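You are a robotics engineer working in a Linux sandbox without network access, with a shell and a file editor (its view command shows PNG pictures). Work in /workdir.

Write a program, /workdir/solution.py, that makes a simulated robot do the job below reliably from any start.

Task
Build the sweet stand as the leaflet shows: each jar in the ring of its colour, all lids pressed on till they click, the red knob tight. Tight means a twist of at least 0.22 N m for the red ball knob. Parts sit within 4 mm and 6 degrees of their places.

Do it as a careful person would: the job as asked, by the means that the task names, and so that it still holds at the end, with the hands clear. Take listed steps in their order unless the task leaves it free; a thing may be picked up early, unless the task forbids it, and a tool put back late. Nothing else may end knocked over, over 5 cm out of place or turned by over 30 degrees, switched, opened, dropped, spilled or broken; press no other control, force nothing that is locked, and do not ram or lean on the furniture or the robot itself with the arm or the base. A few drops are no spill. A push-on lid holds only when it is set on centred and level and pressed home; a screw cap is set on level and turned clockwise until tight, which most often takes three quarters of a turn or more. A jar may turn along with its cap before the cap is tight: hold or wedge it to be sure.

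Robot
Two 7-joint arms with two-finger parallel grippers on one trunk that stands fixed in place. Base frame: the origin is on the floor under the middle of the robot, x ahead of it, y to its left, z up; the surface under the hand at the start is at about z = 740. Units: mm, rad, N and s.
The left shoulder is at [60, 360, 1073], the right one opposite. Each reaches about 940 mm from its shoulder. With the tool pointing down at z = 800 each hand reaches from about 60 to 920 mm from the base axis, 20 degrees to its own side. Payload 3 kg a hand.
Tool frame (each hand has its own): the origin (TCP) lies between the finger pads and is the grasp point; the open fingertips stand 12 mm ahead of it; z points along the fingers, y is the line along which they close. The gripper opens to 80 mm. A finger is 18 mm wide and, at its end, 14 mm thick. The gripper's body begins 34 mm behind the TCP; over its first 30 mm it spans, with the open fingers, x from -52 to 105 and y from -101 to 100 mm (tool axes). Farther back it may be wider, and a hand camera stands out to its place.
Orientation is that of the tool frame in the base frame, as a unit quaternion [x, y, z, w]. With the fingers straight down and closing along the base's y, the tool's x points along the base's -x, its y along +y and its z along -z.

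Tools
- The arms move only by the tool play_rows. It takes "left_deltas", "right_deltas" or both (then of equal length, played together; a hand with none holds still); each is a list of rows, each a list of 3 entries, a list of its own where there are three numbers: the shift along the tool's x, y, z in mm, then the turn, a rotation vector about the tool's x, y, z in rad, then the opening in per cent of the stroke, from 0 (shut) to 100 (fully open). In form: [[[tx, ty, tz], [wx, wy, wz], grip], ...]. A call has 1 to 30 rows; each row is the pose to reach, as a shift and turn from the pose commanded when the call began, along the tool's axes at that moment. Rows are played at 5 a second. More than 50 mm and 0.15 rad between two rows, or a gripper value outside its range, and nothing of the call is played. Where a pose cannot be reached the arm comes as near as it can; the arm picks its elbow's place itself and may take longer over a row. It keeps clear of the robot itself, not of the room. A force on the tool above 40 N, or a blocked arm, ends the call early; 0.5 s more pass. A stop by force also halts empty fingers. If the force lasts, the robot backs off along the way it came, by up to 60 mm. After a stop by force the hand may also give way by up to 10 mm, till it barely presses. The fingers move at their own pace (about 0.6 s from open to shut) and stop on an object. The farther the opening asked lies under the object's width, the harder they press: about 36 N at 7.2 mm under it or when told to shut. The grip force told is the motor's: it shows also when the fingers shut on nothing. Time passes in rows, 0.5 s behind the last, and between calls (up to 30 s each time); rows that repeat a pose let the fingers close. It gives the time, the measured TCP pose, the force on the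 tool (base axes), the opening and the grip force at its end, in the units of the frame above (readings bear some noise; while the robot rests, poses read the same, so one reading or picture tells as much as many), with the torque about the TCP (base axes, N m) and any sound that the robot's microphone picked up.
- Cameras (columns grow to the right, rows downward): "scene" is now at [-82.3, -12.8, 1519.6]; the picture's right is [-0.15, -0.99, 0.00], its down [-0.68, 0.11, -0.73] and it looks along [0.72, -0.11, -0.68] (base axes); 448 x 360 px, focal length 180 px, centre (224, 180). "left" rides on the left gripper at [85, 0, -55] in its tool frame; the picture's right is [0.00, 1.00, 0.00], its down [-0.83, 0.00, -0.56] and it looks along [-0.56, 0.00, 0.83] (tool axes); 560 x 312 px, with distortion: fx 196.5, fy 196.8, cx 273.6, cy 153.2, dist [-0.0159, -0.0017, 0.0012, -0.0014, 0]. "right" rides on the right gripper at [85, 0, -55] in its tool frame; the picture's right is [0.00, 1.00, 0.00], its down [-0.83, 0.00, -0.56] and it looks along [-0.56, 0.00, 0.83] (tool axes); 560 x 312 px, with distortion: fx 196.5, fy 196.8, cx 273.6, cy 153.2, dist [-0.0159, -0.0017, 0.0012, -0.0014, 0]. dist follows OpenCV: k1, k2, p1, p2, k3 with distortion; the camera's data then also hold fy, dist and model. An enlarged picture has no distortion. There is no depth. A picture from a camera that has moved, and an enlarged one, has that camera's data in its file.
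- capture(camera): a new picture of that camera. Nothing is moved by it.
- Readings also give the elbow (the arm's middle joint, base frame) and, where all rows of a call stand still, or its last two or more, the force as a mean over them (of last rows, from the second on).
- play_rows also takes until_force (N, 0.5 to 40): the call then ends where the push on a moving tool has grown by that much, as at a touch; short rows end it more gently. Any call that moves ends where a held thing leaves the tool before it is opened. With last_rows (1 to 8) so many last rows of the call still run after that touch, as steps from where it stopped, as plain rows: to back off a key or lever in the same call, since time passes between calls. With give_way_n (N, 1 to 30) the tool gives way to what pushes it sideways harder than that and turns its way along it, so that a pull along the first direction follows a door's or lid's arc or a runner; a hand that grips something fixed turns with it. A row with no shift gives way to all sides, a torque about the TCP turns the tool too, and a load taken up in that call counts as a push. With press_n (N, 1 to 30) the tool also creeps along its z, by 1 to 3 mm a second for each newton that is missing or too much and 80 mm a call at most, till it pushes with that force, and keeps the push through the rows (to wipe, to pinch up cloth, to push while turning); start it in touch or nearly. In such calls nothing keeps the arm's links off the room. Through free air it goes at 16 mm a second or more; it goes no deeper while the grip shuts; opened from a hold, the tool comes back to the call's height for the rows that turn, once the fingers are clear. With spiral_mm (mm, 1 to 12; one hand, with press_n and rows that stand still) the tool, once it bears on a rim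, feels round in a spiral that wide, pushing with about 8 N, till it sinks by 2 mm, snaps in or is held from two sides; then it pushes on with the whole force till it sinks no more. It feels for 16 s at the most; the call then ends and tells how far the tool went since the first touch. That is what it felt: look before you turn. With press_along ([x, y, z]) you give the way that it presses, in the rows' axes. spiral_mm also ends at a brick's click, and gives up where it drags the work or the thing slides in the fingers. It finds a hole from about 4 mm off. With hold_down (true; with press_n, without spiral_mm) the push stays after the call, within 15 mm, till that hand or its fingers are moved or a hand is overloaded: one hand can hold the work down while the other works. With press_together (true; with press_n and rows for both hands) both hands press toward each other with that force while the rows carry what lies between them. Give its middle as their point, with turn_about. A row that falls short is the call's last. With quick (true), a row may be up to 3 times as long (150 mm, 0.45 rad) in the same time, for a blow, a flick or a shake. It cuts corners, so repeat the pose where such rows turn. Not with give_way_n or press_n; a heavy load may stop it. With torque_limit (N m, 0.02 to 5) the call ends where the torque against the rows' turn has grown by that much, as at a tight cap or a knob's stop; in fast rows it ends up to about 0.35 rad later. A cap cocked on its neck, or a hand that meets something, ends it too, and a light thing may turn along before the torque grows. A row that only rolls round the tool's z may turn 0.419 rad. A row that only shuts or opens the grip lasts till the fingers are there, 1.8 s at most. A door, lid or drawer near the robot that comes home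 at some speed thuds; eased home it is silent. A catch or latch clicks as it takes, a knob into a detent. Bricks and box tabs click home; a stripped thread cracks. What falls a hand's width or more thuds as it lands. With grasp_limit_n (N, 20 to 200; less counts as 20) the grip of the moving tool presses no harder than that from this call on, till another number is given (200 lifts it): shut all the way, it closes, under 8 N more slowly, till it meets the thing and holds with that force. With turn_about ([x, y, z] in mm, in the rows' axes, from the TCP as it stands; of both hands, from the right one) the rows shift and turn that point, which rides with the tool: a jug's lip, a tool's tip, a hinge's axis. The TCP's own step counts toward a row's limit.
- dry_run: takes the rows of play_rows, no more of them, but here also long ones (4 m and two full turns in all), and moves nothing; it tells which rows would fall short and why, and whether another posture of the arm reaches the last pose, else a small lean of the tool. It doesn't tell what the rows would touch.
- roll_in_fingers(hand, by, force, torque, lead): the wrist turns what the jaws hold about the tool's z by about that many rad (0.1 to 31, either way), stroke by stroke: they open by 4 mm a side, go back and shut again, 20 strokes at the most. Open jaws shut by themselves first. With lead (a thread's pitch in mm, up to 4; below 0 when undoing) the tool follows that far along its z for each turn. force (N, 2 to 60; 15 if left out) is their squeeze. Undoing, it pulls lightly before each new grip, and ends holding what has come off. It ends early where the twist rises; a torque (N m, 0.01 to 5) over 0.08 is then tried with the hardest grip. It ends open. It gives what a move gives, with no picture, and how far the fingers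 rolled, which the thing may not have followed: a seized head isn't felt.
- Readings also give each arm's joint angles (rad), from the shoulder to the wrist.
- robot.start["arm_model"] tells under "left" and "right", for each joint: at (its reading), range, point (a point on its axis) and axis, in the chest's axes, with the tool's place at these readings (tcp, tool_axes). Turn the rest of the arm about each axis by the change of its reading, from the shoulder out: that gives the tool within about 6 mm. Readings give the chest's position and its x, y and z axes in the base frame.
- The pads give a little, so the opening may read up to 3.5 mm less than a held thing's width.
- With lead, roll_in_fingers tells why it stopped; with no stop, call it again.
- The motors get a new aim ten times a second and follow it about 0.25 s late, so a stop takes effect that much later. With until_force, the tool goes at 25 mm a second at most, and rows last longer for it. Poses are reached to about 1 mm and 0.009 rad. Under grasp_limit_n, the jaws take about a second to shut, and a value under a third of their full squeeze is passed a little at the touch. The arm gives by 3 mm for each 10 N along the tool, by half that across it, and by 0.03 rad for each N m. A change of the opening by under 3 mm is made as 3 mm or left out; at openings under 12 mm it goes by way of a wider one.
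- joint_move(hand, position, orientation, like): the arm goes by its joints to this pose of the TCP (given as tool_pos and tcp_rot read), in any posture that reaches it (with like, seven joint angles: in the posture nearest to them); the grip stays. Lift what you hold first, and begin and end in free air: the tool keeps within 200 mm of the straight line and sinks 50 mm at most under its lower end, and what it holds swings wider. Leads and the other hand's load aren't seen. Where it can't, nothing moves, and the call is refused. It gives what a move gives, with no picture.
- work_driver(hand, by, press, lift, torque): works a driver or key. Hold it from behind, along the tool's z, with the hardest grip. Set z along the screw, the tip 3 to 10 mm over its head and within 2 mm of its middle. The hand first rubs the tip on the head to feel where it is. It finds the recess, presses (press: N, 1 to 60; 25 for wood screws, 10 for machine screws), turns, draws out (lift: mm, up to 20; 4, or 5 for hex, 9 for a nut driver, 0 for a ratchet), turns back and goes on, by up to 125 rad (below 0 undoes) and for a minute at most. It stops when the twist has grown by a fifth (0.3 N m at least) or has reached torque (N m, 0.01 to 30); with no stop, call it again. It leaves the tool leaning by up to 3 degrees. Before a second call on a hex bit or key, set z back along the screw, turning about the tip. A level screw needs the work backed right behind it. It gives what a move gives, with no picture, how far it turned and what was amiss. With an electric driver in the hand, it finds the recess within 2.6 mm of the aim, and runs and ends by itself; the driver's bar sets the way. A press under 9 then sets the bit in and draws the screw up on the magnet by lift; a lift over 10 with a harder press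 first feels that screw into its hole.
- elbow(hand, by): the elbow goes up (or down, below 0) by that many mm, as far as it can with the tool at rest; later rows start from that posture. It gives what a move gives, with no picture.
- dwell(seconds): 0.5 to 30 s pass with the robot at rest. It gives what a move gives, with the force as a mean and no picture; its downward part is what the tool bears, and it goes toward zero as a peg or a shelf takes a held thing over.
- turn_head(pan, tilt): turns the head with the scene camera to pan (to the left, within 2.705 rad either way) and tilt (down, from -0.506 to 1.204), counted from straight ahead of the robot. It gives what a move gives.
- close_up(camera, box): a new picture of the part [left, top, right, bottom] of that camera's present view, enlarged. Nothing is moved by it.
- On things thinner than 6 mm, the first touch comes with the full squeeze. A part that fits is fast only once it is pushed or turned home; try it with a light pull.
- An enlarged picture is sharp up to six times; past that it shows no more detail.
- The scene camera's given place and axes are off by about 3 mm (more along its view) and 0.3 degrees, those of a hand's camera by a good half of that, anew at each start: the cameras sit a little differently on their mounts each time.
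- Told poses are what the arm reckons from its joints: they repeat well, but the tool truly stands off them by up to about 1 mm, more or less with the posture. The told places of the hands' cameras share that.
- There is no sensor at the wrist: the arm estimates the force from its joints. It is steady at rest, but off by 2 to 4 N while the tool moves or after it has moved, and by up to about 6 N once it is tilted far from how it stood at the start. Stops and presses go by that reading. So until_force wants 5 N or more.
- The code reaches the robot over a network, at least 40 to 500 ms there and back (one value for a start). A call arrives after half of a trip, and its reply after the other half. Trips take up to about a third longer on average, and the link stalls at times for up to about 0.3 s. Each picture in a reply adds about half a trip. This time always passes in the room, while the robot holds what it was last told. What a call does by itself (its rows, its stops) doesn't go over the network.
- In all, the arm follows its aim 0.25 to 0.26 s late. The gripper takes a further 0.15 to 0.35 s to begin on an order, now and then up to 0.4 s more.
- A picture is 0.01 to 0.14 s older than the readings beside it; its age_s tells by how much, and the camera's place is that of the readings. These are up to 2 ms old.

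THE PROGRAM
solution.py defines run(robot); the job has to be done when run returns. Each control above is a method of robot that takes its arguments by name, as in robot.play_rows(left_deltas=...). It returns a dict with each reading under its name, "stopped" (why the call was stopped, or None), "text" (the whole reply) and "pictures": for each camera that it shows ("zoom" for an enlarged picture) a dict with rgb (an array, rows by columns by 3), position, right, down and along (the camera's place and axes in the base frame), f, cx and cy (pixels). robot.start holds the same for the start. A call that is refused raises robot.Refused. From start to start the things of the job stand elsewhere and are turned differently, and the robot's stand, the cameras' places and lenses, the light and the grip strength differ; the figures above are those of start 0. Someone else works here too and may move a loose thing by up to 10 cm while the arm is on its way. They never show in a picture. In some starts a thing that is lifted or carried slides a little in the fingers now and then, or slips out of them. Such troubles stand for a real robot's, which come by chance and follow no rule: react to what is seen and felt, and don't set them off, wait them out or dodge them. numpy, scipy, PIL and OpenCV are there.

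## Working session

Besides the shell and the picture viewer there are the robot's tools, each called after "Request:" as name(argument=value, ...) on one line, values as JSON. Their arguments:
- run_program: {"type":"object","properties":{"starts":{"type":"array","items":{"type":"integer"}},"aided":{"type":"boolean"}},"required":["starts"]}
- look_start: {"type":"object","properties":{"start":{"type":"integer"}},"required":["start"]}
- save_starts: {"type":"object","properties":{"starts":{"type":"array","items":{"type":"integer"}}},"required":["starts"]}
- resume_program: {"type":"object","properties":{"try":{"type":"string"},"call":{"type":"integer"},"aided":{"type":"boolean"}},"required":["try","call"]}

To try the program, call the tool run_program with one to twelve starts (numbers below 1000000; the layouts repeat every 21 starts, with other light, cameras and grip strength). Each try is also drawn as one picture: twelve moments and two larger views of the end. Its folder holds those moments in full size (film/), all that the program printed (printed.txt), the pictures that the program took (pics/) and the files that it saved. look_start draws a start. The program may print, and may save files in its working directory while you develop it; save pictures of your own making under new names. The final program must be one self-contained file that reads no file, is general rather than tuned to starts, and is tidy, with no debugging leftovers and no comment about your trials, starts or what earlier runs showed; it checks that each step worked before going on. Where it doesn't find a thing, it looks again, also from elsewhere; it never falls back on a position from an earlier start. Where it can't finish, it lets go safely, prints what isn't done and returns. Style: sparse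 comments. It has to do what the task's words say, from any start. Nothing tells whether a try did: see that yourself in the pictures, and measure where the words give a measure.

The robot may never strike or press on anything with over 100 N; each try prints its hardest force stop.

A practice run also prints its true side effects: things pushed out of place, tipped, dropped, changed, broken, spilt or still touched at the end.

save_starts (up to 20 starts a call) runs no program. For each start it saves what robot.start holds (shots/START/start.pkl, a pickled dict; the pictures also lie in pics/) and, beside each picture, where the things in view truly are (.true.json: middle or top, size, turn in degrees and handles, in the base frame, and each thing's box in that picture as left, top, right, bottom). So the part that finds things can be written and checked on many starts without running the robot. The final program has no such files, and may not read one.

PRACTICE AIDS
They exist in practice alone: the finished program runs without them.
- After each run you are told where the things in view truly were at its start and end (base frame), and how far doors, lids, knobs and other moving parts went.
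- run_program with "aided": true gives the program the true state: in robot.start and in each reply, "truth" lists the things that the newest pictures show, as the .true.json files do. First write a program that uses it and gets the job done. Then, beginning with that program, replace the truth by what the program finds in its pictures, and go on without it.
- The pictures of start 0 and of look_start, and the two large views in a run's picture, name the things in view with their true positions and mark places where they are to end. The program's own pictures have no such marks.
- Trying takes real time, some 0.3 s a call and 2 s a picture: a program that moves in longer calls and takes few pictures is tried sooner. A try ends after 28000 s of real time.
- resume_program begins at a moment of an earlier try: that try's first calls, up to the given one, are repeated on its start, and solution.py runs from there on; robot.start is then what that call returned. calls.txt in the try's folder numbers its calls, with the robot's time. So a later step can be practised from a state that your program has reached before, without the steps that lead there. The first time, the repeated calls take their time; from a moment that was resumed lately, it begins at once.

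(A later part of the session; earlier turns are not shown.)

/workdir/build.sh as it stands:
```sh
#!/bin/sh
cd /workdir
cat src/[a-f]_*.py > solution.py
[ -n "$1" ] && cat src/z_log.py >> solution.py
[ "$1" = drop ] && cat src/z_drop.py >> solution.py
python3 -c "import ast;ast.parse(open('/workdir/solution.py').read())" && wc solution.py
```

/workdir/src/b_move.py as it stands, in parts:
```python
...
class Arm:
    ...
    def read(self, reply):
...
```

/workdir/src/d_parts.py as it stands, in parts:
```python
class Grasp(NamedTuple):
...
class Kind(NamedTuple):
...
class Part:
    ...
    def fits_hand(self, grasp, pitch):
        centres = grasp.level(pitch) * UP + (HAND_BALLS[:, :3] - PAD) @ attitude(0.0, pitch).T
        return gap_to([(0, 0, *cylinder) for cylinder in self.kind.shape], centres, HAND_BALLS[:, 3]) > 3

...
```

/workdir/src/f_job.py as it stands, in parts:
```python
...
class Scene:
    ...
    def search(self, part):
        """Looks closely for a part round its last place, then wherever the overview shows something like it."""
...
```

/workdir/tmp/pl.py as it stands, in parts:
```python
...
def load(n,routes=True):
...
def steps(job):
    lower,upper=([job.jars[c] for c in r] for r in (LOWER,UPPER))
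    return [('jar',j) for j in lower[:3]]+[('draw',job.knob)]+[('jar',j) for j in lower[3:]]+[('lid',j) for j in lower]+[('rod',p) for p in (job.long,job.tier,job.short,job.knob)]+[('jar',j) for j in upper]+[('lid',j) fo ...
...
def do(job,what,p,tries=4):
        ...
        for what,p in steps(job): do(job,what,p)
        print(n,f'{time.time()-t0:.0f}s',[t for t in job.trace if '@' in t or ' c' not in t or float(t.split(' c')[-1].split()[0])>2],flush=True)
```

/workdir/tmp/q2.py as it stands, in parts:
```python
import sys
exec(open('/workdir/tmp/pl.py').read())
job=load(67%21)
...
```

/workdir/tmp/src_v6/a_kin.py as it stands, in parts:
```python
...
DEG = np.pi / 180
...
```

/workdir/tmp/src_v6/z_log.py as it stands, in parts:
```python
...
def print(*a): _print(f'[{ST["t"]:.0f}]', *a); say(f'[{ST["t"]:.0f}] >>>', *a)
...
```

Request:
run_program(starts=[69,70,71,73,74,75,76,78], aided=true)

```text
start 69: the program ran to its end; ended at 1395 s after 778 calls; force stops 0; side effects: none; picture: runs/032_start69/film.png
truly, at the start (base frame, mm): sweet stand base middle [751.0, -199.0, 874.0], turned -88.0 degrees; red sweet jar middle [718.0, 157.0, 781.0], turned 108.0 degrees; yellow sweet jar middle [609.0, 79.0, 781.0], turned 27.0 degrees; green sweet jar middle [720.0, 5.0, 781.0], turned 14.0 degrees; blue sweet jar middle [607.0, 231.0, 781.0], turned 13.0 degrees; orange sweet jar middle [610.0, 3.0, 781.0], turned 89.0 degrees; pink sweet jar middle [719.0, 81.0, 781.0], turned -174.0 degrees; purple sweet jar middle [608.0, 155.0, 781.0], turned -111.0 degrees; white sweet jar middle [717.0, 233.0, 781.0], turned 176.0 degrees; long spacer sleeve middle [827.0, 234.0, 806.0], turned 1.0 degrees; short spacer sleeve middle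 [844.0, 150.0, 774.0], turned -40.0 degrees; upper tier middle [789.0, -559.0, 764.0], turned -84.0 degrees; jar lid middle [584.0, -247.0, 754.0], turned 35.0 degrees; jar lid middle [670.0, -400.0, 758.0], turned 6.0 degrees; jar lid middle [750.0, -391.0, 758.0], turned 6.0 degrees; jar lid middle [829.0, -383.0, 758.0], turned 6.0 degrees
truly, at the end (base frame, mm): sweet stand base middle [751.0, -199.0, 874.0], turned -88.0 degrees; red sweet jar middle [677.0, -201.0, 813.0], turned 79.0 degrees; yellow sweet jar middle [731.0, -272.0, 813.0], turned 7.0 degrees; green sweet jar middle [814.0, -240.0, 813.0], turned 56.0 degrees; blue sweet jar middle [812.0, -151.0, 813.0], turned -92.0 degrees; orange sweet jar middle [726.0, -127.0, 813.0], turned 30.0 degrees; pink sweet jar middle [728.0, -245.0, 943.0], turned -164.0 degrees; purple sweet jar middle [804.0, -196.0, 943.0], turned -162.0 degrees; white sweet jar middle [725.0, -155.0, 943.0], turned -141.0 degrees; long spacer sleeve middle [751.0, -199.0, 838.0], turned -49.0 degrees; short spacer sleeve middle [752.0, -199.0, 971.0], turned -86.0 degrees; upper tier middle [751.0, -199.0, 921.0], turned -87.0 degrees; jar lid middle [728.0, -245.0, 986.0], turned 55.0 degrees; jar lid middle [726.0, -127.0, 856.0], turned 71.0 degrees; jar lid middle [731.0, -272.0, 856.0], turned -15.0 degrees; jar lid middle [814.0, -240.0, 856.0], turned 34.0 degrees
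[155] setback: the blue jar is not where it was
[214] setback: the blue jar slipped out
[769] ['heard: thud']
[771] setback: the knob slipped out
[1102] ['heard: thud']
[1104] setback: the white jar slipped out
[1395] The stand is built.
[1395] cpu 122

start 70: the program ran to its end; ended at 1542 s after 794 calls; force stops 0; side effects: none; picture: runs/032_start70/film.png
truly, at the start (base frame, mm): sweet stand base middle [757.0, -191.0, 874.0], turned -86.0 degrees; red sweet jar middle [717.0, 147.0, 781.0], turned 107.0 degrees; yellow sweet jar middle [560.0, -94.0, 777.0], turned -6.0 degrees; green sweet jar middle [716.0, -5.0, 781.0], turned 12.0 degrees; blue sweet jar middle [591.0, 203.0, 781.0], turned 9.0 degrees; orange sweet jar middle [606.0, -4.0, 781.0], turned 88.0 degrees; pink sweet jar middle [716.0, 71.0, 781.0], turned -175.0 degrees; purple sweet jar middle [621.0, 103.0, 781.0], turned 99.0 degrees; white sweet jar middle [718.0, 223.0, 781.0], turned 175.0 degrees; long spacer sleeve middle [828.0, 222.0, 806.0], turned 0.0 degrees; short spacer sleeve middle [826.0, 17.0, 774.0], turned 123.0 degrees; upper tier middle [778.0, -571.0, 764.0], turned -91.0 degrees; jar lid middle [581.0, -286.0, 754.0], turned 22.0 degrees; jar lid middle [680.0, -398.0, 758.0], turned -1.0 degrees; jar lid middle [760.0, -400.0, 758.0], turned -1.0 degrees; jar lid middle [840.0, -402.0, 758.0], turned -1.0 degrees
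truly, at the end (base frame, mm): sweet stand base middle [757.0, -191.0, 874.0], turned -86.0 degrees; red sweet jar middle [682.0, -195.0, 813.0], turned 82.0 degrees; yellow sweet jar middle [739.0, -264.0, 813.0], turned 0.0 degrees; green sweet jar middle [820.0, -230.0, 813.0], turned 53.0 degrees; blue sweet jar middle [816.0, -141.0, 813.0], turned 161.0 degrees; orange sweet jar middle [729.0, -119.0, 813.0], turned 33.0 degrees; pink sweet jar middle [734.0, -236.0, 943.0], turned -147.0 degrees; purple sweet jar middle [809.0, -187.0, 943.0], turned 69.0 degrees; white sweet jar middle [728.0, -147.0, 943.0], turned 90.0 degrees; long spacer sleeve middle [757.0, -190.0, 838.0], turned 17.0 degrees; short spacer sleeve middle [757.0, -190.0, 971.0], turned 112.0 degrees; upper tier middle [756.0, -190.0, 921.0], turned -86.0 degrees; jar lid middle [734.0, -236.0, 986.0], turned 67.0 degrees; jar lid middle [816.0, -141.0, 856.0], turned -124.0 degrees; jar lid middle [739.0, -264.0, 856.0], turned -32.0 degrees; jar lid middle [820.0, -230.0, 856.0], turned 4.0 degrees
[106] setback: the yellow jar slipped out
[477] setback: the lid slipped out
[600] setback: the long sleeve slipped out
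[696] ['heard: thud']
[698] setback: the long sleeve slipped out
[1250] ['heard: thud']
[1253] setback: the pink jar slipped out
[1542] The stand is built.
[1542] cpu 126

start 71: the program ran to its end; ended at 1513 s after 764 calls; force stops 0; side effects: none; picture: runs/032_start71/film.png
truly, at the start (base frame, mm): sweet stand base middle [789.0, -195.0, 874.0], turned -86.0 degrees; red sweet jar middle [797.0, 145.0, 781.0], turned 178.0 degrees; yellow sweet jar middle [662.0, 86.0, 781.0], turned 21.0 degrees; green sweet jar middle [764.0, 1.0, 781.0], turned 8.0 degrees; blue sweet jar middle [675.0, 238.0, 781.0], turned 7.0 degrees; orange sweet jar middle [655.0, 11.0, 781.0], turned 83.0 degrees; pink sweet jar middle [771.0, 76.0, 781.0], turned -180.0 degrees; purple sweet jar middle [668.0, 162.0, 781.0], turned -118.0 degrees; white sweet jar middle [785.0, 228.0, 781.0], turned 170.0 degrees; long spacer sleeve middle [894.0, 218.0, 806.0], turned -5.0 degrees; short spacer sleeve middle [886.0, 129.0, 774.0], turned 168.0 degrees; upper tier middle [838.0, -555.0, 764.0], turned -86.0 degrees; jar lid middle [607.0, -236.0, 754.0], turned -24.0 degrees; jar lid middle [725.0, -391.0, 758.0], turned 4.0 degrees; jar lid middle [805.0, -386.0, 758.0], turned 4.0 degrees; jar lid middle [873.0, -420.0, 758.0], turned 1.0 degrees
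truly, at the end (base frame, mm): sweet stand base middle [790.0, -195.0, 874.0], turned -85.0 degrees; red sweet jar middle [715.0, -202.0, 813.0], turned 153.0 degrees; yellow sweet jar middle [773.0, -269.0, 813.0], turned 11.0 degrees; green sweet jar middle [854.0, -235.0, 813.0], turned 52.0 degrees; blue sweet jar middle [848.0, -145.0, 813.0], turned -103.0 degrees; orange sweet jar middle [761.0, -125.0, 813.0], turned 23.0 degrees; pink sweet jar middle [768.0, -242.0, 943.0], turned -145.0 degrees; purple sweet jar middle [843.0, -192.0, 943.0], turned -161.0 degrees; white sweet jar middle [760.0, -154.0, 943.0], turned 103.0 degrees; long spacer sleeve middle [789.0, -196.0, 838.0], turned -45.0 degrees; short spacer sleeve middle [789.0, -195.0, 971.0], turned 132.0 degrees; upper tier middle [790.0, -196.0, 921.0], turned -86.0 degrees; jar lid middle [768.0, -242.0, 986.0], turned 1.0 degrees; jar lid middle [848.0, -145.0, 856.0], turned -71.0 degrees; jar lid middle [773.0, -269.0, 856.0], turned -16.0 degrees; jar lid middle [854.0, -235.0, 856.0], turned 65.0 degrees
[247] ['heard: thud']
[249] setback: the knob slipped out
[751] setback: the short sleeve slipped out
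[1244] setback: the white jar is not where it was
[1513] The stand is built.
[1513] cpu 149

start 73: the program ran to its end; ended at 2001 s after 1034 calls; force stops 0; side effects: none; picture: runs/032_start73/film.png
truly, at the start (base frame, mm): sweet stand base middle [768.0, -216.0, 874.0], turned -89.0 degrees; red sweet jar middle [686.0, 138.0, 781.0], turned -89.0 degrees; yellow sweet jar middle [605.0, 62.0, 781.0], turned 26.0 degrees; green sweet jar middle [715.0, -14.0, 781.0], turned 13.0 degrees; blue sweet jar middle [683.0, 221.0, 781.0], turned -93.0 degrees; orange sweet jar middle [557.0, -226.0, 777.0], turned -60.0 degrees; pink sweet jar middle [715.0, 62.0, 781.0], turned -175.0 degrees; purple sweet jar middle [589.0, 224.0, 781.0], turned 88.0 degrees; white sweet jar middle [820.0, 144.0, 781.0], turned -115.0 degrees; long spacer sleeve middle [825.0, 214.0, 806.0], turned 0.0 degrees; short spacer sleeve middle [829.0, 267.0, 770.0], turned 35.0 degrees; upper tier middle [764.0, -566.0, 764.0], turned -90.0 degrees; jar lid middle [587.0, -122.0, 754.0], turned -141.0 degrees; jar lid middle [598.0, -389.0, 758.0], turned 70.0 degrees; jar lid middle [731.0, -432.0, 758.0], turned -87.0 degrees; jar lid middle [798.0, -434.0, 758.0], turned 90.0 degrees
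truly, at the end (base frame, mm): sweet stand base middle [768.0, -216.0, 874.0], turned -89.0 degrees; red sweet jar middle [693.0, -216.0, 813.0], turned -119.0 degrees; yellow sweet jar middle [746.0, -288.0, 813.0], turned 20.0 degrees; green sweet jar middle [831.0, -259.0, 813.0], turned 42.0 degrees; blue sweet jar middle [830.0, -169.0, 813.0], turned 118.0 degrees; orange sweet jar middle [744.0, -143.0, 813.0], turned -105.0 degrees; pink sweet jar middle [744.0, -261.0, 943.0], turned -167.0 degrees; purple sweet jar middle [820.0, -213.0, 943.0], turned -85.0 degrees; white sweet jar middle [742.0, -171.0, 943.0], turned 151.0 degrees; long spacer sleeve middle [768.0, -216.0, 838.0], turned -69.0 degrees; short spacer sleeve middle [768.0, -215.0, 971.0], turned 20.0 degrees; upper tier middle [768.0, -215.0, 921.0], turned -89.0 degrees; jar lid middle [744.0, -143.0, 856.0], turned -176.0 degrees; jar lid middle [742.0, -171.0, 986.0], turned 45.0 degrees; jar lid middle [746.0, -288.0, 856.0], turned -117.0 degrees; jar lid middle [831.0, -259.0, 856.0], turned 75.0 degrees
[176] setback: the blue jar slipped out
[264] ['heard: thud', 'stopped (right hand): the held thing left the tool; the commanded pose is now the measured one']
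[264] setback: the blue jar slipped out
[450] setback: the lid is not where it was
[619] ['heard: thud']
[621] setback: the lid slipped out
[1226] setback: the purple jar slipped out
[1610] ['heard: thud']
[1612] setback: the lid slipped out
[1703] setback: the lid is not in the fingers
[1792] setback: the lid is not in the fingers
[2001] The stand is built.
[2001] cpu 177

start 74: the program ran to its end; ended at 1608 s after 746 calls; force stops 0; side effects: none; picture: runs/032_start74/film.png
truly, at the start (base frame, mm): sweet stand base middle [728.0, -202.0, 874.0], turned -97.0 degrees; red sweet jar middle [804.0, 141.0, 781.0], turned 36.0 degrees; yellow sweet jar middle [602.0, 67.0, 781.0], turned 28.0 degrees; green sweet jar middle [715.0, -4.0, 781.0], turned 15.0 degrees; blue sweet jar middle [595.0, 219.0, 781.0], turned 15.0 degrees; orange sweet jar middle [605.0, -9.0, 781.0], turned 91.0 degrees; pink sweet jar middle [712.0, 72.0, 781.0], turned -172.0 degrees; purple sweet jar middle [599.0, 143.0, 781.0], turned -110.0 degrees; white sweet jar middle [705.0, 224.0, 781.0], turned 178.0 degrees; long spacer sleeve middle [815.0, 228.0, 806.0], turned 2.0 degrees; short spacer sleeve middle [822.0, 76.0, 774.0], turned 2.0 degrees; upper tier middle [780.0, -567.0, 764.0], turned -91.0 degrees; jar lid middle [590.0, -398.0, 758.0], turned -70.0 degrees; jar lid middle [680.0, -394.0, 758.0], turned -1.0 degrees; jar lid middle [760.0, -395.0, 758.0], turned -1.0 degrees; jar lid middle [840.0, -396.0, 758.0], turned -1.0 degrees
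truly, at the end (base frame, mm): sweet stand base middle [728.0, -202.0, 874.0], turned -97.0 degrees; red sweet jar middle [654.0, -193.0, 813.0], turned 31.0 degrees; yellow sweet jar middle [697.0, -272.0, 813.0], turned -2.0 degrees; green sweet jar middle [785.0, -253.0, 813.0], turned 60.0 degrees; blue sweet jar middle [795.0, -164.0, 813.0], turned 170.0 degrees; orange sweet jar middle [715.0, -128.0, 813.0], turned 120.0 degrees; pink sweet jar middle [698.0, -243.0, 943.0], turned -172.0 degrees; purple sweet jar middle [781.0, -208.0, 943.0], turned -155.0 degrees; white sweet jar middle [708.0, -154.0, 943.0], turned 68.0 degrees; long spacer sleeve middle [728.0, -202.0, 838.0], turned 7.0 degrees; short spacer sleeve middle [728.0, -202.0, 971.0], turned -14.0 degrees; upper tier middle [729.0, -202.0, 921.0], turned -97.0 degrees; jar lid middle [698.0, -243.0, 986.0], turned -15.0 degrees; jar lid middle [795.0, -164.0, 856.0], turned -121.0 degrees; jar lid middle [697.0, -272.0, 856.0], turned -31.0 degrees; jar lid middle [785.0, -253.0, 856.0], turned -6.0 degrees
[153] setback: the red jar is not where it was
[792] setback: the short sleeve slipped out
[898] setback: the short sleeve slipped out
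[1100] ['heard: thud']
[1103] setback: the knob slipped out
[1608] The stand is built.
[1608] cpu 113

start 75: the program ran to its end; ended at 1816 s after 866 calls; force stops 0; side effects: none; picture: runs/032_start75/film.png
truly, at the start (base frame, mm): sweet stand base middle [743.0, -209.0, 874.0], turned -86.0 degrees; red sweet jar middle [839.0, 140.0, 781.0], turned 131.0 degrees; yellow sweet jar middle [605.0, 62.0, 781.0], turned 26.0 degrees; green sweet jar middle [715.0, -14.0, 781.0], turned 13.0 degrees; blue sweet jar middle [605.0, 214.0, 781.0], turned 12.0 degrees; orange sweet jar middle [605.0, -14.0, 781.0], turned 89.0 degrees; pink sweet jar middle [715.0, 62.0, 781.0], turned -175.0 degrees; purple sweet jar middle [605.0, 138.0, 781.0], turned -112.0 degrees; white sweet jar middle [754.0, 161.0, 781.0], turned -69.0 degrees; long spacer sleeve middle [825.0, 214.0, 806.0], turned 0.0 degrees; short spacer sleeve middle [683.0, 127.0, 774.0], turned -79.0 degrees; upper tier middle [759.0, -579.0, 764.0], turned -96.0 degrees; jar lid middle [596.0, -390.0, 758.0], turned -6.0 degrees; jar lid middle [564.0, -187.0, 754.0], turned -56.0 degrees; jar lid middle [755.0, -407.0, 758.0], turned -6.0 degrees; jar lid middle [835.0, -416.0, 758.0], turned -6.0 degrees
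truly, at the end (base frame, mm): sweet stand base middle [743.0, -209.0, 874.0], turned -86.0 degrees; red sweet jar middle [668.0, -214.0, 813.0], turned 106.0 degrees; yellow sweet jar middle [726.0, -282.0, 813.0], turned 11.0 degrees; green sweet jar middle [807.0, -248.0, 813.0], turned 53.0 degrees; blue sweet jar middle [801.0, -159.0, 813.0], turned -175.0 degrees; orange sweet jar middle [715.0, -138.0, 813.0], turned 32.0 degrees; pink sweet jar middle [722.0, -255.0, 943.0], turned -160.0 degrees; purple sweet jar middle [796.0, -205.0, 943.0], turned -162.0 degrees; white sweet jar middle [715.0, -166.0, 943.0], turned -144.0 degrees; long spacer sleeve middle [743.0, -209.0, 838.0], turned -52.0 degrees; short spacer sleeve middle [744.0, -209.0, 971.0], turned -128.0 degrees; upper tier middle [744.0, -209.0, 921.0], turned -86.0 degrees; jar lid middle [715.0, -166.0, 986.0], turned -56.0 degrees; jar lid middle [722.0, -255.0, 986.0], turned -42.0 degrees; jar lid middle [726.0, -282.0, 856.0], turned -27.0 degrees; jar lid middle [807.0, -248.0, 856.0], turned -80.0 degrees
[242] setback: the blue jar slipped out
[375] setback: the orange jar slipped out
[494] setback: the lid slipped out
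[1051] ['heard: thud']
[1054] setback: the upper tier slipped out
[1301] ['heard: thud']
[1304] setback: the knob slipped out
[1816] The stand is built.
[1816] cpu 136

start 76: the program ran to its end; ended at 1605 s after 739 calls; force stops 0; side effects: none; picture: runs/032_start76/film.png
truly, at the start (base frame, mm): sweet stand base middle [714.0, -204.0, 874.0], turned -92.0 degrees; red sweet jar middle [700.0, 122.0, 781.0], turned -27.0 degrees; yellow sweet jar middle [605.0, 62.0, 781.0], turned 26.0 degrees; green sweet jar middle [715.0, -14.0, 781.0], turned 13.0 degrees; blue sweet jar middle [605.0, 214.0, 781.0], turned 12.0 degrees; orange sweet jar middle [605.0, -14.0, 781.0], turned 89.0 degrees; pink sweet jar middle [800.0, 133.0, 781.0], turned 51.0 degrees; purple sweet jar middle [605.0, 138.0, 781.0], turned -112.0 degrees; white sweet jar middle [715.0, 214.0, 781.0], turned 176.0 degrees; long spacer sleeve middle [825.0, 214.0, 806.0], turned 0.0 degrees; short spacer sleeve middle [798.0, 267.0, 770.0], turned 177.0 degrees; upper tier middle [754.0, -562.0, 764.0], turned -93.0 degrees; jar lid middle [543.0, -277.0, 754.0], turned 102.0 degrees; jar lid middle [543.0, -195.0, 754.0], turned -36.0 degrees; jar lid middle [741.0, -390.0, 758.0], turned -3.0 degrees; jar lid middle [810.0, -435.0, 758.0], turned 0.0 degrees
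truly, at the end (base frame, mm): sweet stand base middle [714.0, -204.0, 874.0], turned -92.0 degrees; red sweet jar middle [639.0, -201.0, 813.0], turned -57.0 degrees; yellow sweet jar middle [690.0, -275.0, 813.0], turned 6.0 degrees; green sweet jar middle [774.0, -250.0, 813.0], turned 77.0 degrees; blue sweet jar middle [776.0, -161.0, 813.0], turned 162.0 degrees; orange sweet jar middle [693.0, -130.0, 813.0], turned 119.0 degrees; pink sweet jar middle [687.0, -248.0, 943.0], turned 55.0 degrees; purple sweet jar middle [765.0, -204.0, 943.0], turned -28.0 degrees; white sweet jar middle [690.0, -158.0, 943.0], turned 80.0 degrees; long spacer sleeve middle [713.0, -204.0, 838.0], turned 118.0 degrees; short spacer sleeve middle [714.0, -203.0, 971.0], turned 135.0 degrees; upper tier middle [713.0, -204.0, 921.0], turned -92.0 degrees; jar lid middle [687.0, -248.0, 986.0], turned 117.0 degrees; jar lid middle [690.0, -158.0, 986.0], turned -86.0 degrees; jar lid middle [690.0, -275.0, 856.0], turned -28.0 degrees; jar lid middle [774.0, -250.0, 856.0], turned 86.0 degrees
[549] ['heard: thud']
[551] setback: the long sleeve slipped out
[656] setback: the long sleeve slipped out
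[1049] setback: the knob slipped out
[1604] The stand is built.
[1604] cpu 118

start 78: the program ran to its end; ended at 1583 s after 734 calls; force stops 0; side effects: none; picture: runs/032_start78/film.png
truly, at the start (base frame, mm): sweet stand base middle [785.0, -189.0, 874.0], turned -91.0 degrees; red sweet jar middle [779.0, 145.0, 781.0], turned 108.0 degrees; yellow sweet jar middle [670.0, 67.0, 781.0], turned 27.0 degrees; green sweet jar middle [781.0, -7.0, 781.0], turned 14.0 degrees; blue sweet jar middle [668.0, 219.0, 781.0], turned 13.0 degrees; orange sweet jar middle [671.0, -9.0, 781.0], turned 89.0 degrees; pink sweet jar middle [780.0, 69.0, 781.0], turned -174.0 degrees; purple sweet jar middle [669.0, 143.0, 781.0], turned -111.0 degrees; white sweet jar middle [778.0, 221.0, 781.0], turned 176.0 degrees; long spacer sleeve middle [888.0, 222.0, 806.0], turned 1.0 degrees; short spacer sleeve middle [875.0, 87.0, 774.0], turned -92.0 degrees; upper tier middle [809.0, -574.0, 764.0], turned -94.0 degrees; jar lid middle [640.0, -390.0, 758.0], turned -4.0 degrees; jar lid middle [720.0, -396.0, 758.0], turned -4.0 degrees; jar lid middle [802.0, -415.0, 758.0], turned -151.0 degrees; jar lid middle [886.0, -438.0, 758.0], turned 175.0 degrees
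truly, at the end (base frame, mm): sweet stand base middle [785.0, -189.0, 874.0], turned -91.0 degrees; red sweet jar middle [711.0, -188.0, 813.0], turned 74.0 degrees; yellow sweet jar middle [761.0, -261.0, 813.0], turned 3.0 degrees; green sweet jar middle [847.0, -235.0, 813.0], turned 50.0 degrees; blue sweet jar middle [848.0, -146.0, 813.0], turned -103.0 degrees; orange sweet jar middle [765.0, -117.0, 813.0], turned 119.0 degrees; pink sweet jar middle [759.0, -234.0, 943.0], turned -164.0 degrees; purple sweet jar middle [838.0, -190.0, 943.0], turned -136.0 degrees; white sweet jar middle [761.0, -144.0, 943.0], turned 81.0 degrees; long spacer sleeve middle [785.0, -189.0, 838.0], turned -43.0 degrees; short spacer sleeve middle [786.0, -190.0, 971.0], turned -136.0 degrees; upper tier middle [785.0, -189.0, 921.0], turned -91.0 degrees; jar lid middle [759.0, -234.0, 986.0], turned 49.0 degrees; jar lid middle [711.0, -188.0, 856.0], turned -4.0 degrees; jar lid middle [761.0, -261.0, 856.0], turned -116.0 degrees; jar lid middle [847.0, -235.0, 856.0], turned -110.0 degrees
[206] setback: the blue jar slipped out
[493] setback: the lid slipped out
[962] setback: the knob slipped out
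[1583] The stand is built.
[1583] cpu 133
```

```bash
cd /workdir; grep "mount_from" runs/0[23]*/log.txt | awk '$6<0.8' | cut -c1-200; for s in 69 70 71 73 74 75 76 78; do echo == $s; grep "STOP\|refused\|INJECT\|search\|>>>" runs/032_start$s/log.txt | grep -v "twist\|thud'\]$\|cpu [0-9]*$" | sed 's/array//g; s/  */ /g' | cut -c1-150; done
```

```text
runs/021_start7/log.txt:    #1 mount_from pad_outline share 0.06 moved [-0.1 -3.7 -0.3] tilt 179.7 
runs/021_start7/log.txt:    #2 mount_from pad_outline share 0.31 moved [-5.7  2.8  1.7] tilt 179.8 
runs/028_start81/log.txt:    #2 mount_from pad_outline share 0.75 moved [-1.5 -0.   1.4] tilt 180.0 
runs/028_start83/log.txt:    #2 mount_from pad_outline share 0.71 moved [-0.1  1.1  1.1] tilt 179.5 
runs/032_start74/log.txt:    #2 mount_from pad_outline share 0.78 moved [-0.3  0.1  1.1] tilt 180.0 
== 69
[155] >>> setback: the blue jar is not where it was
 ! STOP 213.0 stopped in row 6 (right hand): the held thing left the tool; the commanded pose is now the measured one [642.6, 232.0, 874.1] [-0.2, -0.
[214] >>> setback: the blue jar slipped out
 [268] search ('blue jar', ([646.8, 232. , 744. ]), 0, (([646., 233., 744.]), 98.0, 0)) cpu 3.4
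[768] INJECT drop knob left [793.6 32.8 835.1]
[771] >>> setback: the knob slipped out
 [816] search ('knob', ([792.3, 32.8, 744. ]), 0, None) cpu 1.3
[1101] INJECT drop white jar right [720. 214. 844.7]
[1104] >>> setback: the white jar slipped out
 [1160] search ('white jar', ([703. , 199.1, 770.5]), 90, (([673., 177., 733.]), 218.0, 90)) cpu 3.4
 [1221] search ('white jar', ([616.6, 19.2, 744. ]), 0, (([619., 18., 744.]), 24.0, 0)) cpu 3.3
[1395] >>> The stand is built.
== 70
 ! STOP 106.2 stopped in row 5 (right hand): the held thing left the tool; the commanded pose is now the measured one [560.3, -94.1, 867.2] [-1.3, 1.5
[106] >>> setback: the yellow jar slipped out
 [157] search ('yellow jar', ([554.7, -91. , 740. ]), 0, (([555., -91., 740.]), 80.0, 0)) cpu 2.9
[472] INJECT drop lid right [ 675.7 -297.4 883.7]
[477] >>> setback: the lid slipped out
 [532] search ('lid', ([ 588.6, -397.5, 744. ]), 0, None) cpu 3.4
 ! STOP 599.5 stopped in row 4 (left hand): the held thing left the tool; the commanded pose is now the measured one [826.6, 221.5, 900.0] [-0.7, 0.4,
[600] >>> setback: the long sleeve slipped out
 [654] search ('long sleeve', ([827.7, 222. , 744. ]), 0, (([828., 222., 744.]), 93.0, 0)) cpu 4.8
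[694] INJECT drop long sleeve left [775.1 131.5 862.5]
[698] >>> setback: the long sleeve slipped out
 [756] search ('long sleeve', ([775.5, 130.3, 744. ]), 0, (([776., 131., 744.]), 87.0, 0)) cpu 4.6
[1249] INJECT drop pink jar right [714.3 36.4 851.1]
[1253] >>> setback: the pink jar slipped out
 [1311] search ('pink jar', ([696.6, 24. , 770.5]), 90, (([666., 4., 736.]), 214.0, 90)) cpu 12.0
 [1388] search ('pink jar', ([640.4, 39.7, 744. ]), 0, (([641., 40., 744.]), -67.0, 0)) cpu 3.2
[1542] >>> The stand is built.
== 71
[245] INJECT drop knob right [851.1 -22.2 840.3]
[249] >>> setback: the knob slipped out
 [301] search ('knob', ([851.4, -23.5, 744. ]), 0, None) cpu 1.5
[748] INJECT drop short sleeve left [872.1 105.6 833. ]
[751] >>> setback: the short sleeve slipped out
 [802] search ('short sleeve', ([870.6, 103.8, 744. ]), 0, (([871., 104., 744.]), 256.0, 0)) cpu 2.4
[1244] >>> setback: the white jar is not where it was
[1513] >>> The stand is built.
== 73
 ! STOP 175.0 stopped in row 7 (right hand): the held thing left the tool; the commanded pose is now the measured one [682.3, 218.0, 889.8] [0.2, 2.4,
[176] >>> setback: the blue jar slipped out
 [233] search ('blue jar', ([684.8, 222.3, 744. ]), 0, (([685., 222., 744.]), 0.0, 0)) cpu 3.7
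 ! STOP 264.3 stopped (right hand): the held thing left the tool; the commanded pose is now the measured one [767.9, 118.9, 940.4] [-0.1, 1.0, -0.4] [
[264] >>> ['heard: thud', 'stopped (right hand): the held thing left the tool; the commanded pose is now the measured one']
[264] >>> setback: the blue jar slipped out
 [329] search ('blue jar', ([763.7, 115.8, 744. ]), 0, (([763., 115., 744.]), -57.0, 0)) cpu 3.8
[450] >>> setback: the lid is not where it was
[618] INJECT drop lid right [ 639. -114.1 862.1]
[621] >>> setback: the lid slipped out
 [672] search ('lid', ([ 637.7, -114.4, 740. ]), 0, (([ 638., -115., 740.]), -70.0, 0)) cpu 3.9
[1222] INJECT drop purple jar right [705.3 90.9 893.6]
[1226] >>> setback: the purple jar slipped out
 [1300] search ('purple jar', ([707.5, 101.9, 771.4]), 90, (([679., 127., 740.]), 138.0, 90)) cpu 5.6
 [1364] search ('purple jar', ([619.2, 20.8, 744. ]), 0, (([619., 21., 744.]), 59.0, 0)) cpu 3.3
[1608] INJECT drop lid right [ 665.6 -338.3 960.2]
[1612] >>> setback: the lid slipped out
 [1674] search ('lid', ([ 633.9, -330.9, 764.9]), 142, None) cpu 4.7
[1703] >>> setback: the lid is not in the fingers
 [1762] search ('lid', ([ 634. , -328. , 765.7]), 141, None) cpu 5.0
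[1792] >>> setback: the lid is not in the fingers
 [1844] search ('lid', ([ 634.3, -325.3, 764.8]), 142, None) cpu 4.7
 [1900] search ('lid', ([648.9, 21.9, 769.7]), 141, None) cpu 4.3
 [1960] search ('lid', ([654., 38., 744.]), 0, None) cpu 3.8
[2001] >>> The stand is built.
== 74
[153] >>> setback: the red jar is not where it was
 ! STOP 791.5 stopped in row 7 (left hand): the held thing left the tool; the commanded pose is now the measured one [820.7, 77.9, 848.1] [-0.3, 0.2, 
[792] >>> setback: the short sleeve slipped out
 [853] search ('short sleeve', ([820.7, 76.3, 744. ]), 0, (([821., 76., 744.]), 95.0, 0)) cpu 2.7
[894] INJECT drop short sleeve left [797.4 58.7 836.1]
[898] >>> setback: the short sleeve slipped out
 [961] search ('short sleeve', ([797.8, 57.9, 744. ]), 0, (([798., 58., 744.]), 97.0, 0)) cpu 2.8
[1099] INJECT drop knob right [625.7 13.9 846.6]
[1103] >>> setback: the knob slipped out
 [1162] search ('knob', ([625.5, 14.2, 744. ]), 0, None) cpu 1.5
[1608] >>> The stand is built.
== 75
[238] INJECT drop blue jar right [608.2 188.6 868.1]
[242] >>> setback: the blue jar slipped out
 [309] search ('blue jar', ([623.3, 215.3, 744. ]), 0, (([622., 216., 744.]), 105.0, 0)) cpu 4.8
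 ! STOP 375.3 stopped in row 6 (right hand): the held thing left the tool; the commanded pose is now the measured one [605.1, -14.6, 875.1] [0.4, 0.5,
[375] >>> setback: the orange jar slipped out
 [431] search ('orange jar', ([605.2, -16.2, 744. ]), 0, (([606., -16., 744.]), 182.0, 0)) cpu 3.3
[490] INJECT drop lid right [ 831.6 -357.4 837.8]
[494] >>> setback: the lid slipped out
 [557] search ('lid', ([ 833.3, -332.9, 765.2]), 141, None) cpu 5.1
 [626] search ('lid', ([627.4, 21.2, 768.8]), 142, None) cpu 4.0
 [692] search ('lid', ([596.4, 15.9, 744. ]), 0, (([596., 15., 744.]), 50.0, 0)) cpu 4.3
[1049] INJECT drop upper tier right [ 784.9 -484.6 917. ]
[1054] >>> setback: the upper tier slipped out
 [1125] search ('upper tier', ([ 785. , -485.2, 747.8]), 4, (([ 784., -485., 744.]), -5.0, 3)) cpu 9.3
[1299] INJECT drop knob right [635.4 -0.2 861.2]
[1304] >>> setback: the knob slipped out
 [1363] search ('knob', ([635.4, -1.4, 744. ]), 0, None) cpu 1.4
[1816] >>> The stand is built.
== 76
[547] INJECT drop long sleeve right [659.8 -47.7 909. ]
[551] >>> setback: the long sleeve slipped out
 [618] search ('long sleeve', ([658.8, -36. , 754.2]), 91, (([659., 25., 741.]), 90.0, 90)) cpu 5.6
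 ! STOP 656.5 stopped in row 5 (left hand): the held thing left the tool; the commanded pose is now the measured one [659.7, 28.5, 802.1] [0.1, -1.9, 
[656] >>> setback: the long sleeve slipped out
 [710] search ('long sleeve', ([662.5, 88.2, 755.3]), 90, (([657., 25., 741.]), 85.0, 90)) cpu 3.9
 [789] search ('long sleeve', ([623.6, 3.1, 744. ]), 0, (([623., 2., 744.]), 230.0, 180)) cpu 4.4
[1045] INJECT drop knob left [749.4 16.1 834.8]
[1049] >>> setback: the knob slipped out
 [1103] search ('knob', ([748.2, 17.9, 744. ]), 0, None) cpu 1.4
[1604] >>> The stand is built.
== 78
[201] INJECT drop blue jar right [669. 220.1 833.7]
[206] >>> setback: the blue jar slipped out
 [272] search ('blue jar', ([669.3, 220.5, 744. ]), 0, (([669., 220., 744.]), 103.0, 0)) cpu 3.6
[489] INJECT drop lid right [ 710.4 -458.2 831.1]
[493] >>> setback: the lid slipped out
 [549] search ('lid', ([ 704.4, -457.6, 744. ]), 0, None) cpu 3.8
[958] INJECT drop knob left [790.8 58.9 860.4]
[962] >>> setback: the knob slipped out
 [1024] search ('knob', ([790.9, 61. , 819.5]), 0, None) cpu 9.1
[1583] >>> The stand is built.
```

```bash
cd /workdir; export OPENBLAS_NUM_THREADS=1; cat > tmp/st.py <<'E'
import re,glob,collections,sys
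for grp in sys.argv[1:]:
    takes=collections.Counter(); slips=collections.Counter(); slides=[]; n=0
    for f in sorted(glob.glob(f'/workdir/runs/{grp}_*/log.txt')):
        L=open(f).read().split('\n'); inj=False; n+=1; best={}
        for l in L:
            m=re.search(r"take \('\w+', '(.*?)'",l)
            if m: takes[m[1].split()[-1]]+=1
            if 'INJECT' in l: inj=True
            m=re.search(r'setback: the (.*) slipped out',l)
            if m:
                if not inj: slips[m[1].split()[-1]]+=1
                inj=False
            m=re.search(r'#(\d+) check_hold (.*) share (\S+) .*prior \[(.*?)\]',l)
            if m and m[1] not in best:
                z=float(m[4].split()[2]); best[m[1]]=z
                if abs(z)>2.5: slides.append((f.split('start')[1][:2],m[2],z))
    print(grp,n,dict(takes),dict(slips)); print('  ',slides[:60])
E
python3 tmp/st.py '01[5-9]' '02[015]' '02[78]' '03[12]'
```

```text
01[5-9] 15 {'jar': 85, 'lid': 75, 'sleeve': 39, 'tier': 10, 'knob': 16} {'tier': 2, 'jar': 1, 'lid': 1}
   [('0/', 'red jar', 4.4), ('0/', 'short sleeve', 16.5), ('0/', 'short sleeve', 16.4), ('0/', 'short sleeve', 16.2), ('0/', 'short sleeve', 16.9), ('0/', 'short sleeve', 17.3), ('0/', 'short sleeve', 17.3), ('0/', 'short sleeve', 17.3), ('2/', 'red jar', 7.0), ('4/', 'blue jar', 4.9), ('4/', 'purple jar', 7.3), ('4/', 'purple jar', 6.9), ('4/', 'white jar', 5.9), ('5/', 'lid', 6.4), ('6/', 'blue jar', 2.7), ('8/', 'blue jar', 5.0)]
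02[015] 6 {'jar': 42, 'sleeve': 19, 'lid': 34, 'knob': 7, 'tier': 5} {'sleeve': 1}
   [('7/', 'blue jar', 4.1), ('7/', 'orange jar', 3.9), ('7/', 'lid', -3.5), ('7/', 'long sleeve', -2.6), ('7/', 'short sleeve', 3.3), ('7/', 'short sleeve', -3.8), ('7/', 'short sleeve', -3.9), ('7/', 'short sleeve', -4.1), ('20', 'yellow jar', 2.8), ('20', 'red jar', 3.1), ('20', 'white jar', 3.4), ('20', 'pink jar', 4.0), ('29', 'green jar', 2.8), ('29', 'red jar', 2.7), ('29', 'purple jar', 2.8), ('38', 'green jar', 2.9), ('38', 'purple jar', 9.9), ('38', 'lid', 7.2)]
02[78] 8 {'jar': 60, 'lid': 46, 'sleeve': 25, 'tier': 7, 'knob': 52} {'jar': 2, 'tier': 1, 'knob': 1}
   [('63', 'green jar', 2.6), ('63', 'yellow jar', 31.1), ('63', 'blue jar', 4.0), ('63', 'lid', 22.9), ('63', 'short sleeve', 27.6), ('67', 'green jar', 4.4), ('67', 'lid', 5.6), ('67', 'blue jar', 3.6)]
03[12] 12 {'jar': 107, 'lid': 100, 'sleeve': 44, 'tier': 12, 'knob': 23} {'jar': 6, 'sleeve': 3}
   [('66', 'long sleeve', -2.9), ('68', 'blue jar', 3.5), ('70', 'blue jar', 4.6), ('70', 'lid', 10.4), ('73', 'white jar', 4.7), ('73', 'pink jar', 2.8), ('74', 'yellow jar', -3.0), ('74', 'red jar', -3.2), ('75', 'orange jar', 4.5), ('75', 'lid', 24.1), ('75', 'lid', 27.5)]
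```

```bash
cd /workdir; export OPENBLAS_NUM_THREADS=1; cp -r src tmp/src_v7; python3 tmp/pt.py <<'E'
@@ d_parts.py
<<<<
JAR = Kind(shape=((27, 0, 57), (21.5, 57, 75)), grasps=(Grasp(71.5, 41, 56),), pitches=(0, 10, 5, 20, 30, 35), rise=60,
           rests=(90, 180), rough=(Grasp(43, 53.6, 80, 0.3), Grasp(13, 53.6, 80, 0.3)), proof=0.45)
====
JAR = Kind(shape=((27, 0, 57), (21.5, 57, 75)), grasps=(Grasp(47, 53.6, 66), Grasp(71.5, 41, 56)),
           pitches=(0, 10, 5, 20, 30, 35), rise=60, proof=0.45,
           rests=(90, 180), rough=(Grasp(43, 53.6, 80, 0.3), Grasp(13, 53.6, 80, 0.3)))
>>>>
E
cat > tmp/q3.py <<'E'
exec(open('/workdir/tmp/pl.py').read())
j=Part('j',JAR); print([(p,j.fits_hand(JAR.grasps[0],p*DEG)) for p in (0,10,20,30,35,40,-20,-30,-40,-55)])
for n in map(int,sys.argv[1:]):
    job=load(n); t0=time.time()
    for what,p in steps(job): do(job,what,p)
    print(n,f'{time.time()-t0:.0f}s',[t.replace(' jar','').replace(', ',',') for t in job.trace if 'jar' in t or ' c' not in t],flush=True)
E
(python3 tmp/q3.py 0 2 4 8 9 > tmp/o1.txt 2>&1 & python3 tmp/q3.py 5 15 17 18 20 > tmp/o2.txt 2>&1; wait); cat tmp/o1.txt tmp/o2.txt
```

```text
patched 1
[(0, np.True_), (10, np.True_), (20, np.True_), (30, np.True_), (35, np.True_), (40, np.True_), (-20, np.True_), (-30, np.True_), (-40, np.True_), (-55, np.True_)]
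0 78s ['r green h47 (20,115)>(20,105) c0.2', 'r yellow h47 (0,55)>(0,30) c0.0', 'r red h47 (20,55)>(20,0) c1.3', 'r blue h71.5 (35,120)>(35,-65) c2.8', 'r orange h47 (10,35)>(10,-70) c0.0', 'r purple h47 (5,95)>(5,25) c2.4', 'r white h71.5 (35,50)>(35,-45) c2.3', 'r pink h47 (30,35)>(30,60) c0.4']
2 60s ['r green h47 (10,120)>(10,85) c0.2', 'r yellow h47 (0,55)>(0,30) c0.0', 'l red h47 (0,-55)>(0,-115) c0.1 @[700,20]', 'r red h47 (0,45)>(0,-35) c0.0', 'r blue h47 (20,65)>(20,-85) c1.5', 'r orange h47 (0,30)>(0,-75) c0.3', 'r purple h47 (20,25)>(20,130) c1.6', 'r white h47 (35,40)>(35,-60) c0.6', 'r pink h47 (30,35)>(30,60) c0.5']
4 97s ['l green h47 (0,-50)>(0,-70) c0.0 @[620,-60]', 'r green h47 (30,20)>(30,70) c0.3', 'r yellow h47 (0,50)>(0,30) c0.1', 'r red h47 (30,50)>(30,0) c0.9', 'r blue h47 (35,65)>(35,-60) c3.7', 'r orange h47 (10,35)>(10,-70) c0.0', 'r purple h47 (5,85)>(5,25) c2.8', 'l white h47 (0,-10)>(0,-45) c0.0 @[620,-60]', 'r white h47 (30,10)>(30,-60) c0.4', 'r pink h47 (30,-15)>(30,60) c0.4']
8 116s ['r green h47 (20,110)>(20,80) c0.5', 'r yellow h47 (0,50)>(0,35) c0.0', 'r red h71.5 (35,35)>(35,10) c2.0', 'l pink h47 (0,-25)>(0,-80) c0.0 @[700,80]', 'r blue h71.5 (35,50)>(35,-60) c2.1', 'r orange h47 (10,35)>(10,-65) c0.0', 'r purple h47 (5,70)>(5,-20) c2.6', 'l white h47 (0,-5)>(0,-35) c0.0 @[660,-80]', 'r white h47 (30,0)>(30,-55) c0.5', 'r pink h47 (30,35)>(30,65) c0.4']
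9 93s ['r green h47 (20,90)>(20,85) c0.1', 'r yellow h47 (0,55)>(0,35) c0.0', 'r red h71.5 (30,55)>(30,20) c1.8', 'l blue h47 (0,-55)>(0,-75) c0.0 @[620,-40]', 'r blue h47 (35,-50)>(35,-60) c0.9', 'r orange h47 (0,25)>(0,-70) c0.3', 'r purple h71.5 (10,105)>(10,25) c4.7', 'l white h47 (0,-5)>(0,-40) c0.0 @[620,-40]', 'r white h47 (30,10)>(30,-55) c0.5', 'r pink h47 (30,35)>(30,65) c0.5']
[(0, np.True_), (10, np.True_), (20, np.True_), (30, np.True_), (35, np.True_), (40, np.True_), (-20, np.True_), (-30, np.True_), (-40, np.True_), (-55, np.True_)]
5 98s ['r green h47 (10,120)>(10,85) c0.1', 'r yellow h47 (0,65)>(0,30) c0.0', 'l red h47 (0,35)>(0,45) c0.2 @[700,60]', 'r red h47 (0,50)>(0,-40) c0.0', 'l blue h47 (0,-55)>(0,-35) c0.0 @[700,60]', 'r blue h47 (20,50)>(20,-80) c0.4', 'r orange h47 (0,35)>(0,-75) c0.3', 'r purple h47 (10,125)>(10,130) c1.8', 'l white h47 (0,25)>(0,0) c0.0 @[620,60]', 'r white h47 (30,35)>(30,-60) c0.5', 'r pink h47 (30,40)>(30,60) c0.5']
15 90s ['r green h47 (20,50)>(20,80) c0.6', 'r yellow h47 (0,55)>(0,30) c0.0', 'r red h71.5 (30,50)>(30,15) c1.8', 'r blue h71.5 (35,60)>(35,-60) c2.9', 'r orange h47 (5,35)>(5,-75) c0.1', 'r purple h47 (5,90)>(5,-25) c2.3', 'l white h47 (0,-10)>(0,-30) c0.0 @[680,20]', 'r white h47 (30,30)>(30,-60) c0.4', 'r pink h47 (30,30)>(30,60) c0.4']
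17 90s ['r green h47 (30,50)>(30,65) c1.7', 'r yellow h47 (0,60)>(0,30) c0.0', 'r red h47 (20,70)>(20,0) c1.4', 'r blue h47 (35,60)>(35,-65) c1.7', 'r orange h47 (0,35)>(0,-70) c0.2', 'r purple h47 (5,95)>(5,25) c3.6', 'l white h47 (10,-15)>(10,-30) c0.0 @[620,0]', 'r white h47 (30,35)>(30,-60) c0.4', 'r pink h47 (30,35)>(30,60) c0.4']
18 91s ['r green h47 (30,60)>(30,70) c0.5', 'r yellow h47 (0,55)>(0,30) c0.0', 'r red h47 (20,55)>(20,0) c1.3', 'r blue h47 (35,65)>(35,-65) c2.7', 'r orange h47 (0,10)>(0,-70) c0.2', 'r purple h71.5 (10,95)>(10,20) c4.3', 'l white h47 (0,-10)>(0,-40) c0.0 @[600,-60]', 'r white h47 (30,20)>(30,-60) c0.5', 'r pink h47 (30,35)>(30,60) c0.4']
20 127s ['r green h47 (20,110)>(20,80) c0.2', 'r yellow h47 (0,55)>(0,30) c0.0', 'r red h71.5 (30,50)>(30,15) c2.0', 'l orange h47 (0,-30)>(0,-50) c0.0 @[660,80]', 'l pink h47 (0,-25)>(0,-35) c0.2 @[740,100]', 'r blue h47 (30,10)>(30,-65) c2.2', 'r orange h47 (0,35)>(0,-75) c0.3', 'l purple h47 (20,-60)>(20,-90) c0.3 @[680,20]', 'r purple h47 (5,30)>(5,-25) c2.1', 'l white h47 (0,20)>(0,5) c0.0 @[680,20]', 'r white h47 (30,30)>(30,-60) c0.5', 'r pink h47 (30,15)>(30,60) c0.5']
```

```bash
cd /workdir; grep -n "^JAR" -A3 src/d_parts.py; ls runs | tail -3; ./build.sh log; tail -5 solution.py
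```

```text
24:JAR = Kind(shape=((27, 0, 57), (21.5, 57, 75)), grasps=(Grasp(47, 53.6, 66), Grasp(71.5, 41, 56)),
25-           pitches=(0, 10, 5, 20, 30, 35), rise=60, proof=0.45,
26-           rests=(90, 180), rough=(Grasp(43, 53.6, 80, 0.3), Grasp(13, 53.6, 80, 0.3)))
27-LID = Kind(shape=((25.5, 0, 13), (8, 13, 28)), grasps=(Grasp(20.5, 14.6, 34),), pitches=(0, 10, 5, 20, 30, 35), rise=50,
032_start75
032_start76
032_start78
 1800 11642 90548 solution.py
for n in ('seat_jar', 'close_jar', 'thread', 'start_knob', 'tighten'): traced(Job, n, lambda s, a, r: a[0].name + ' DONE')
_run = run
def run(robot):
    try: _run(robot)
    finally: pickle.dump(LOG, open('log.pkl', 'wb')); print('cpu', round(time.process_time()))
```

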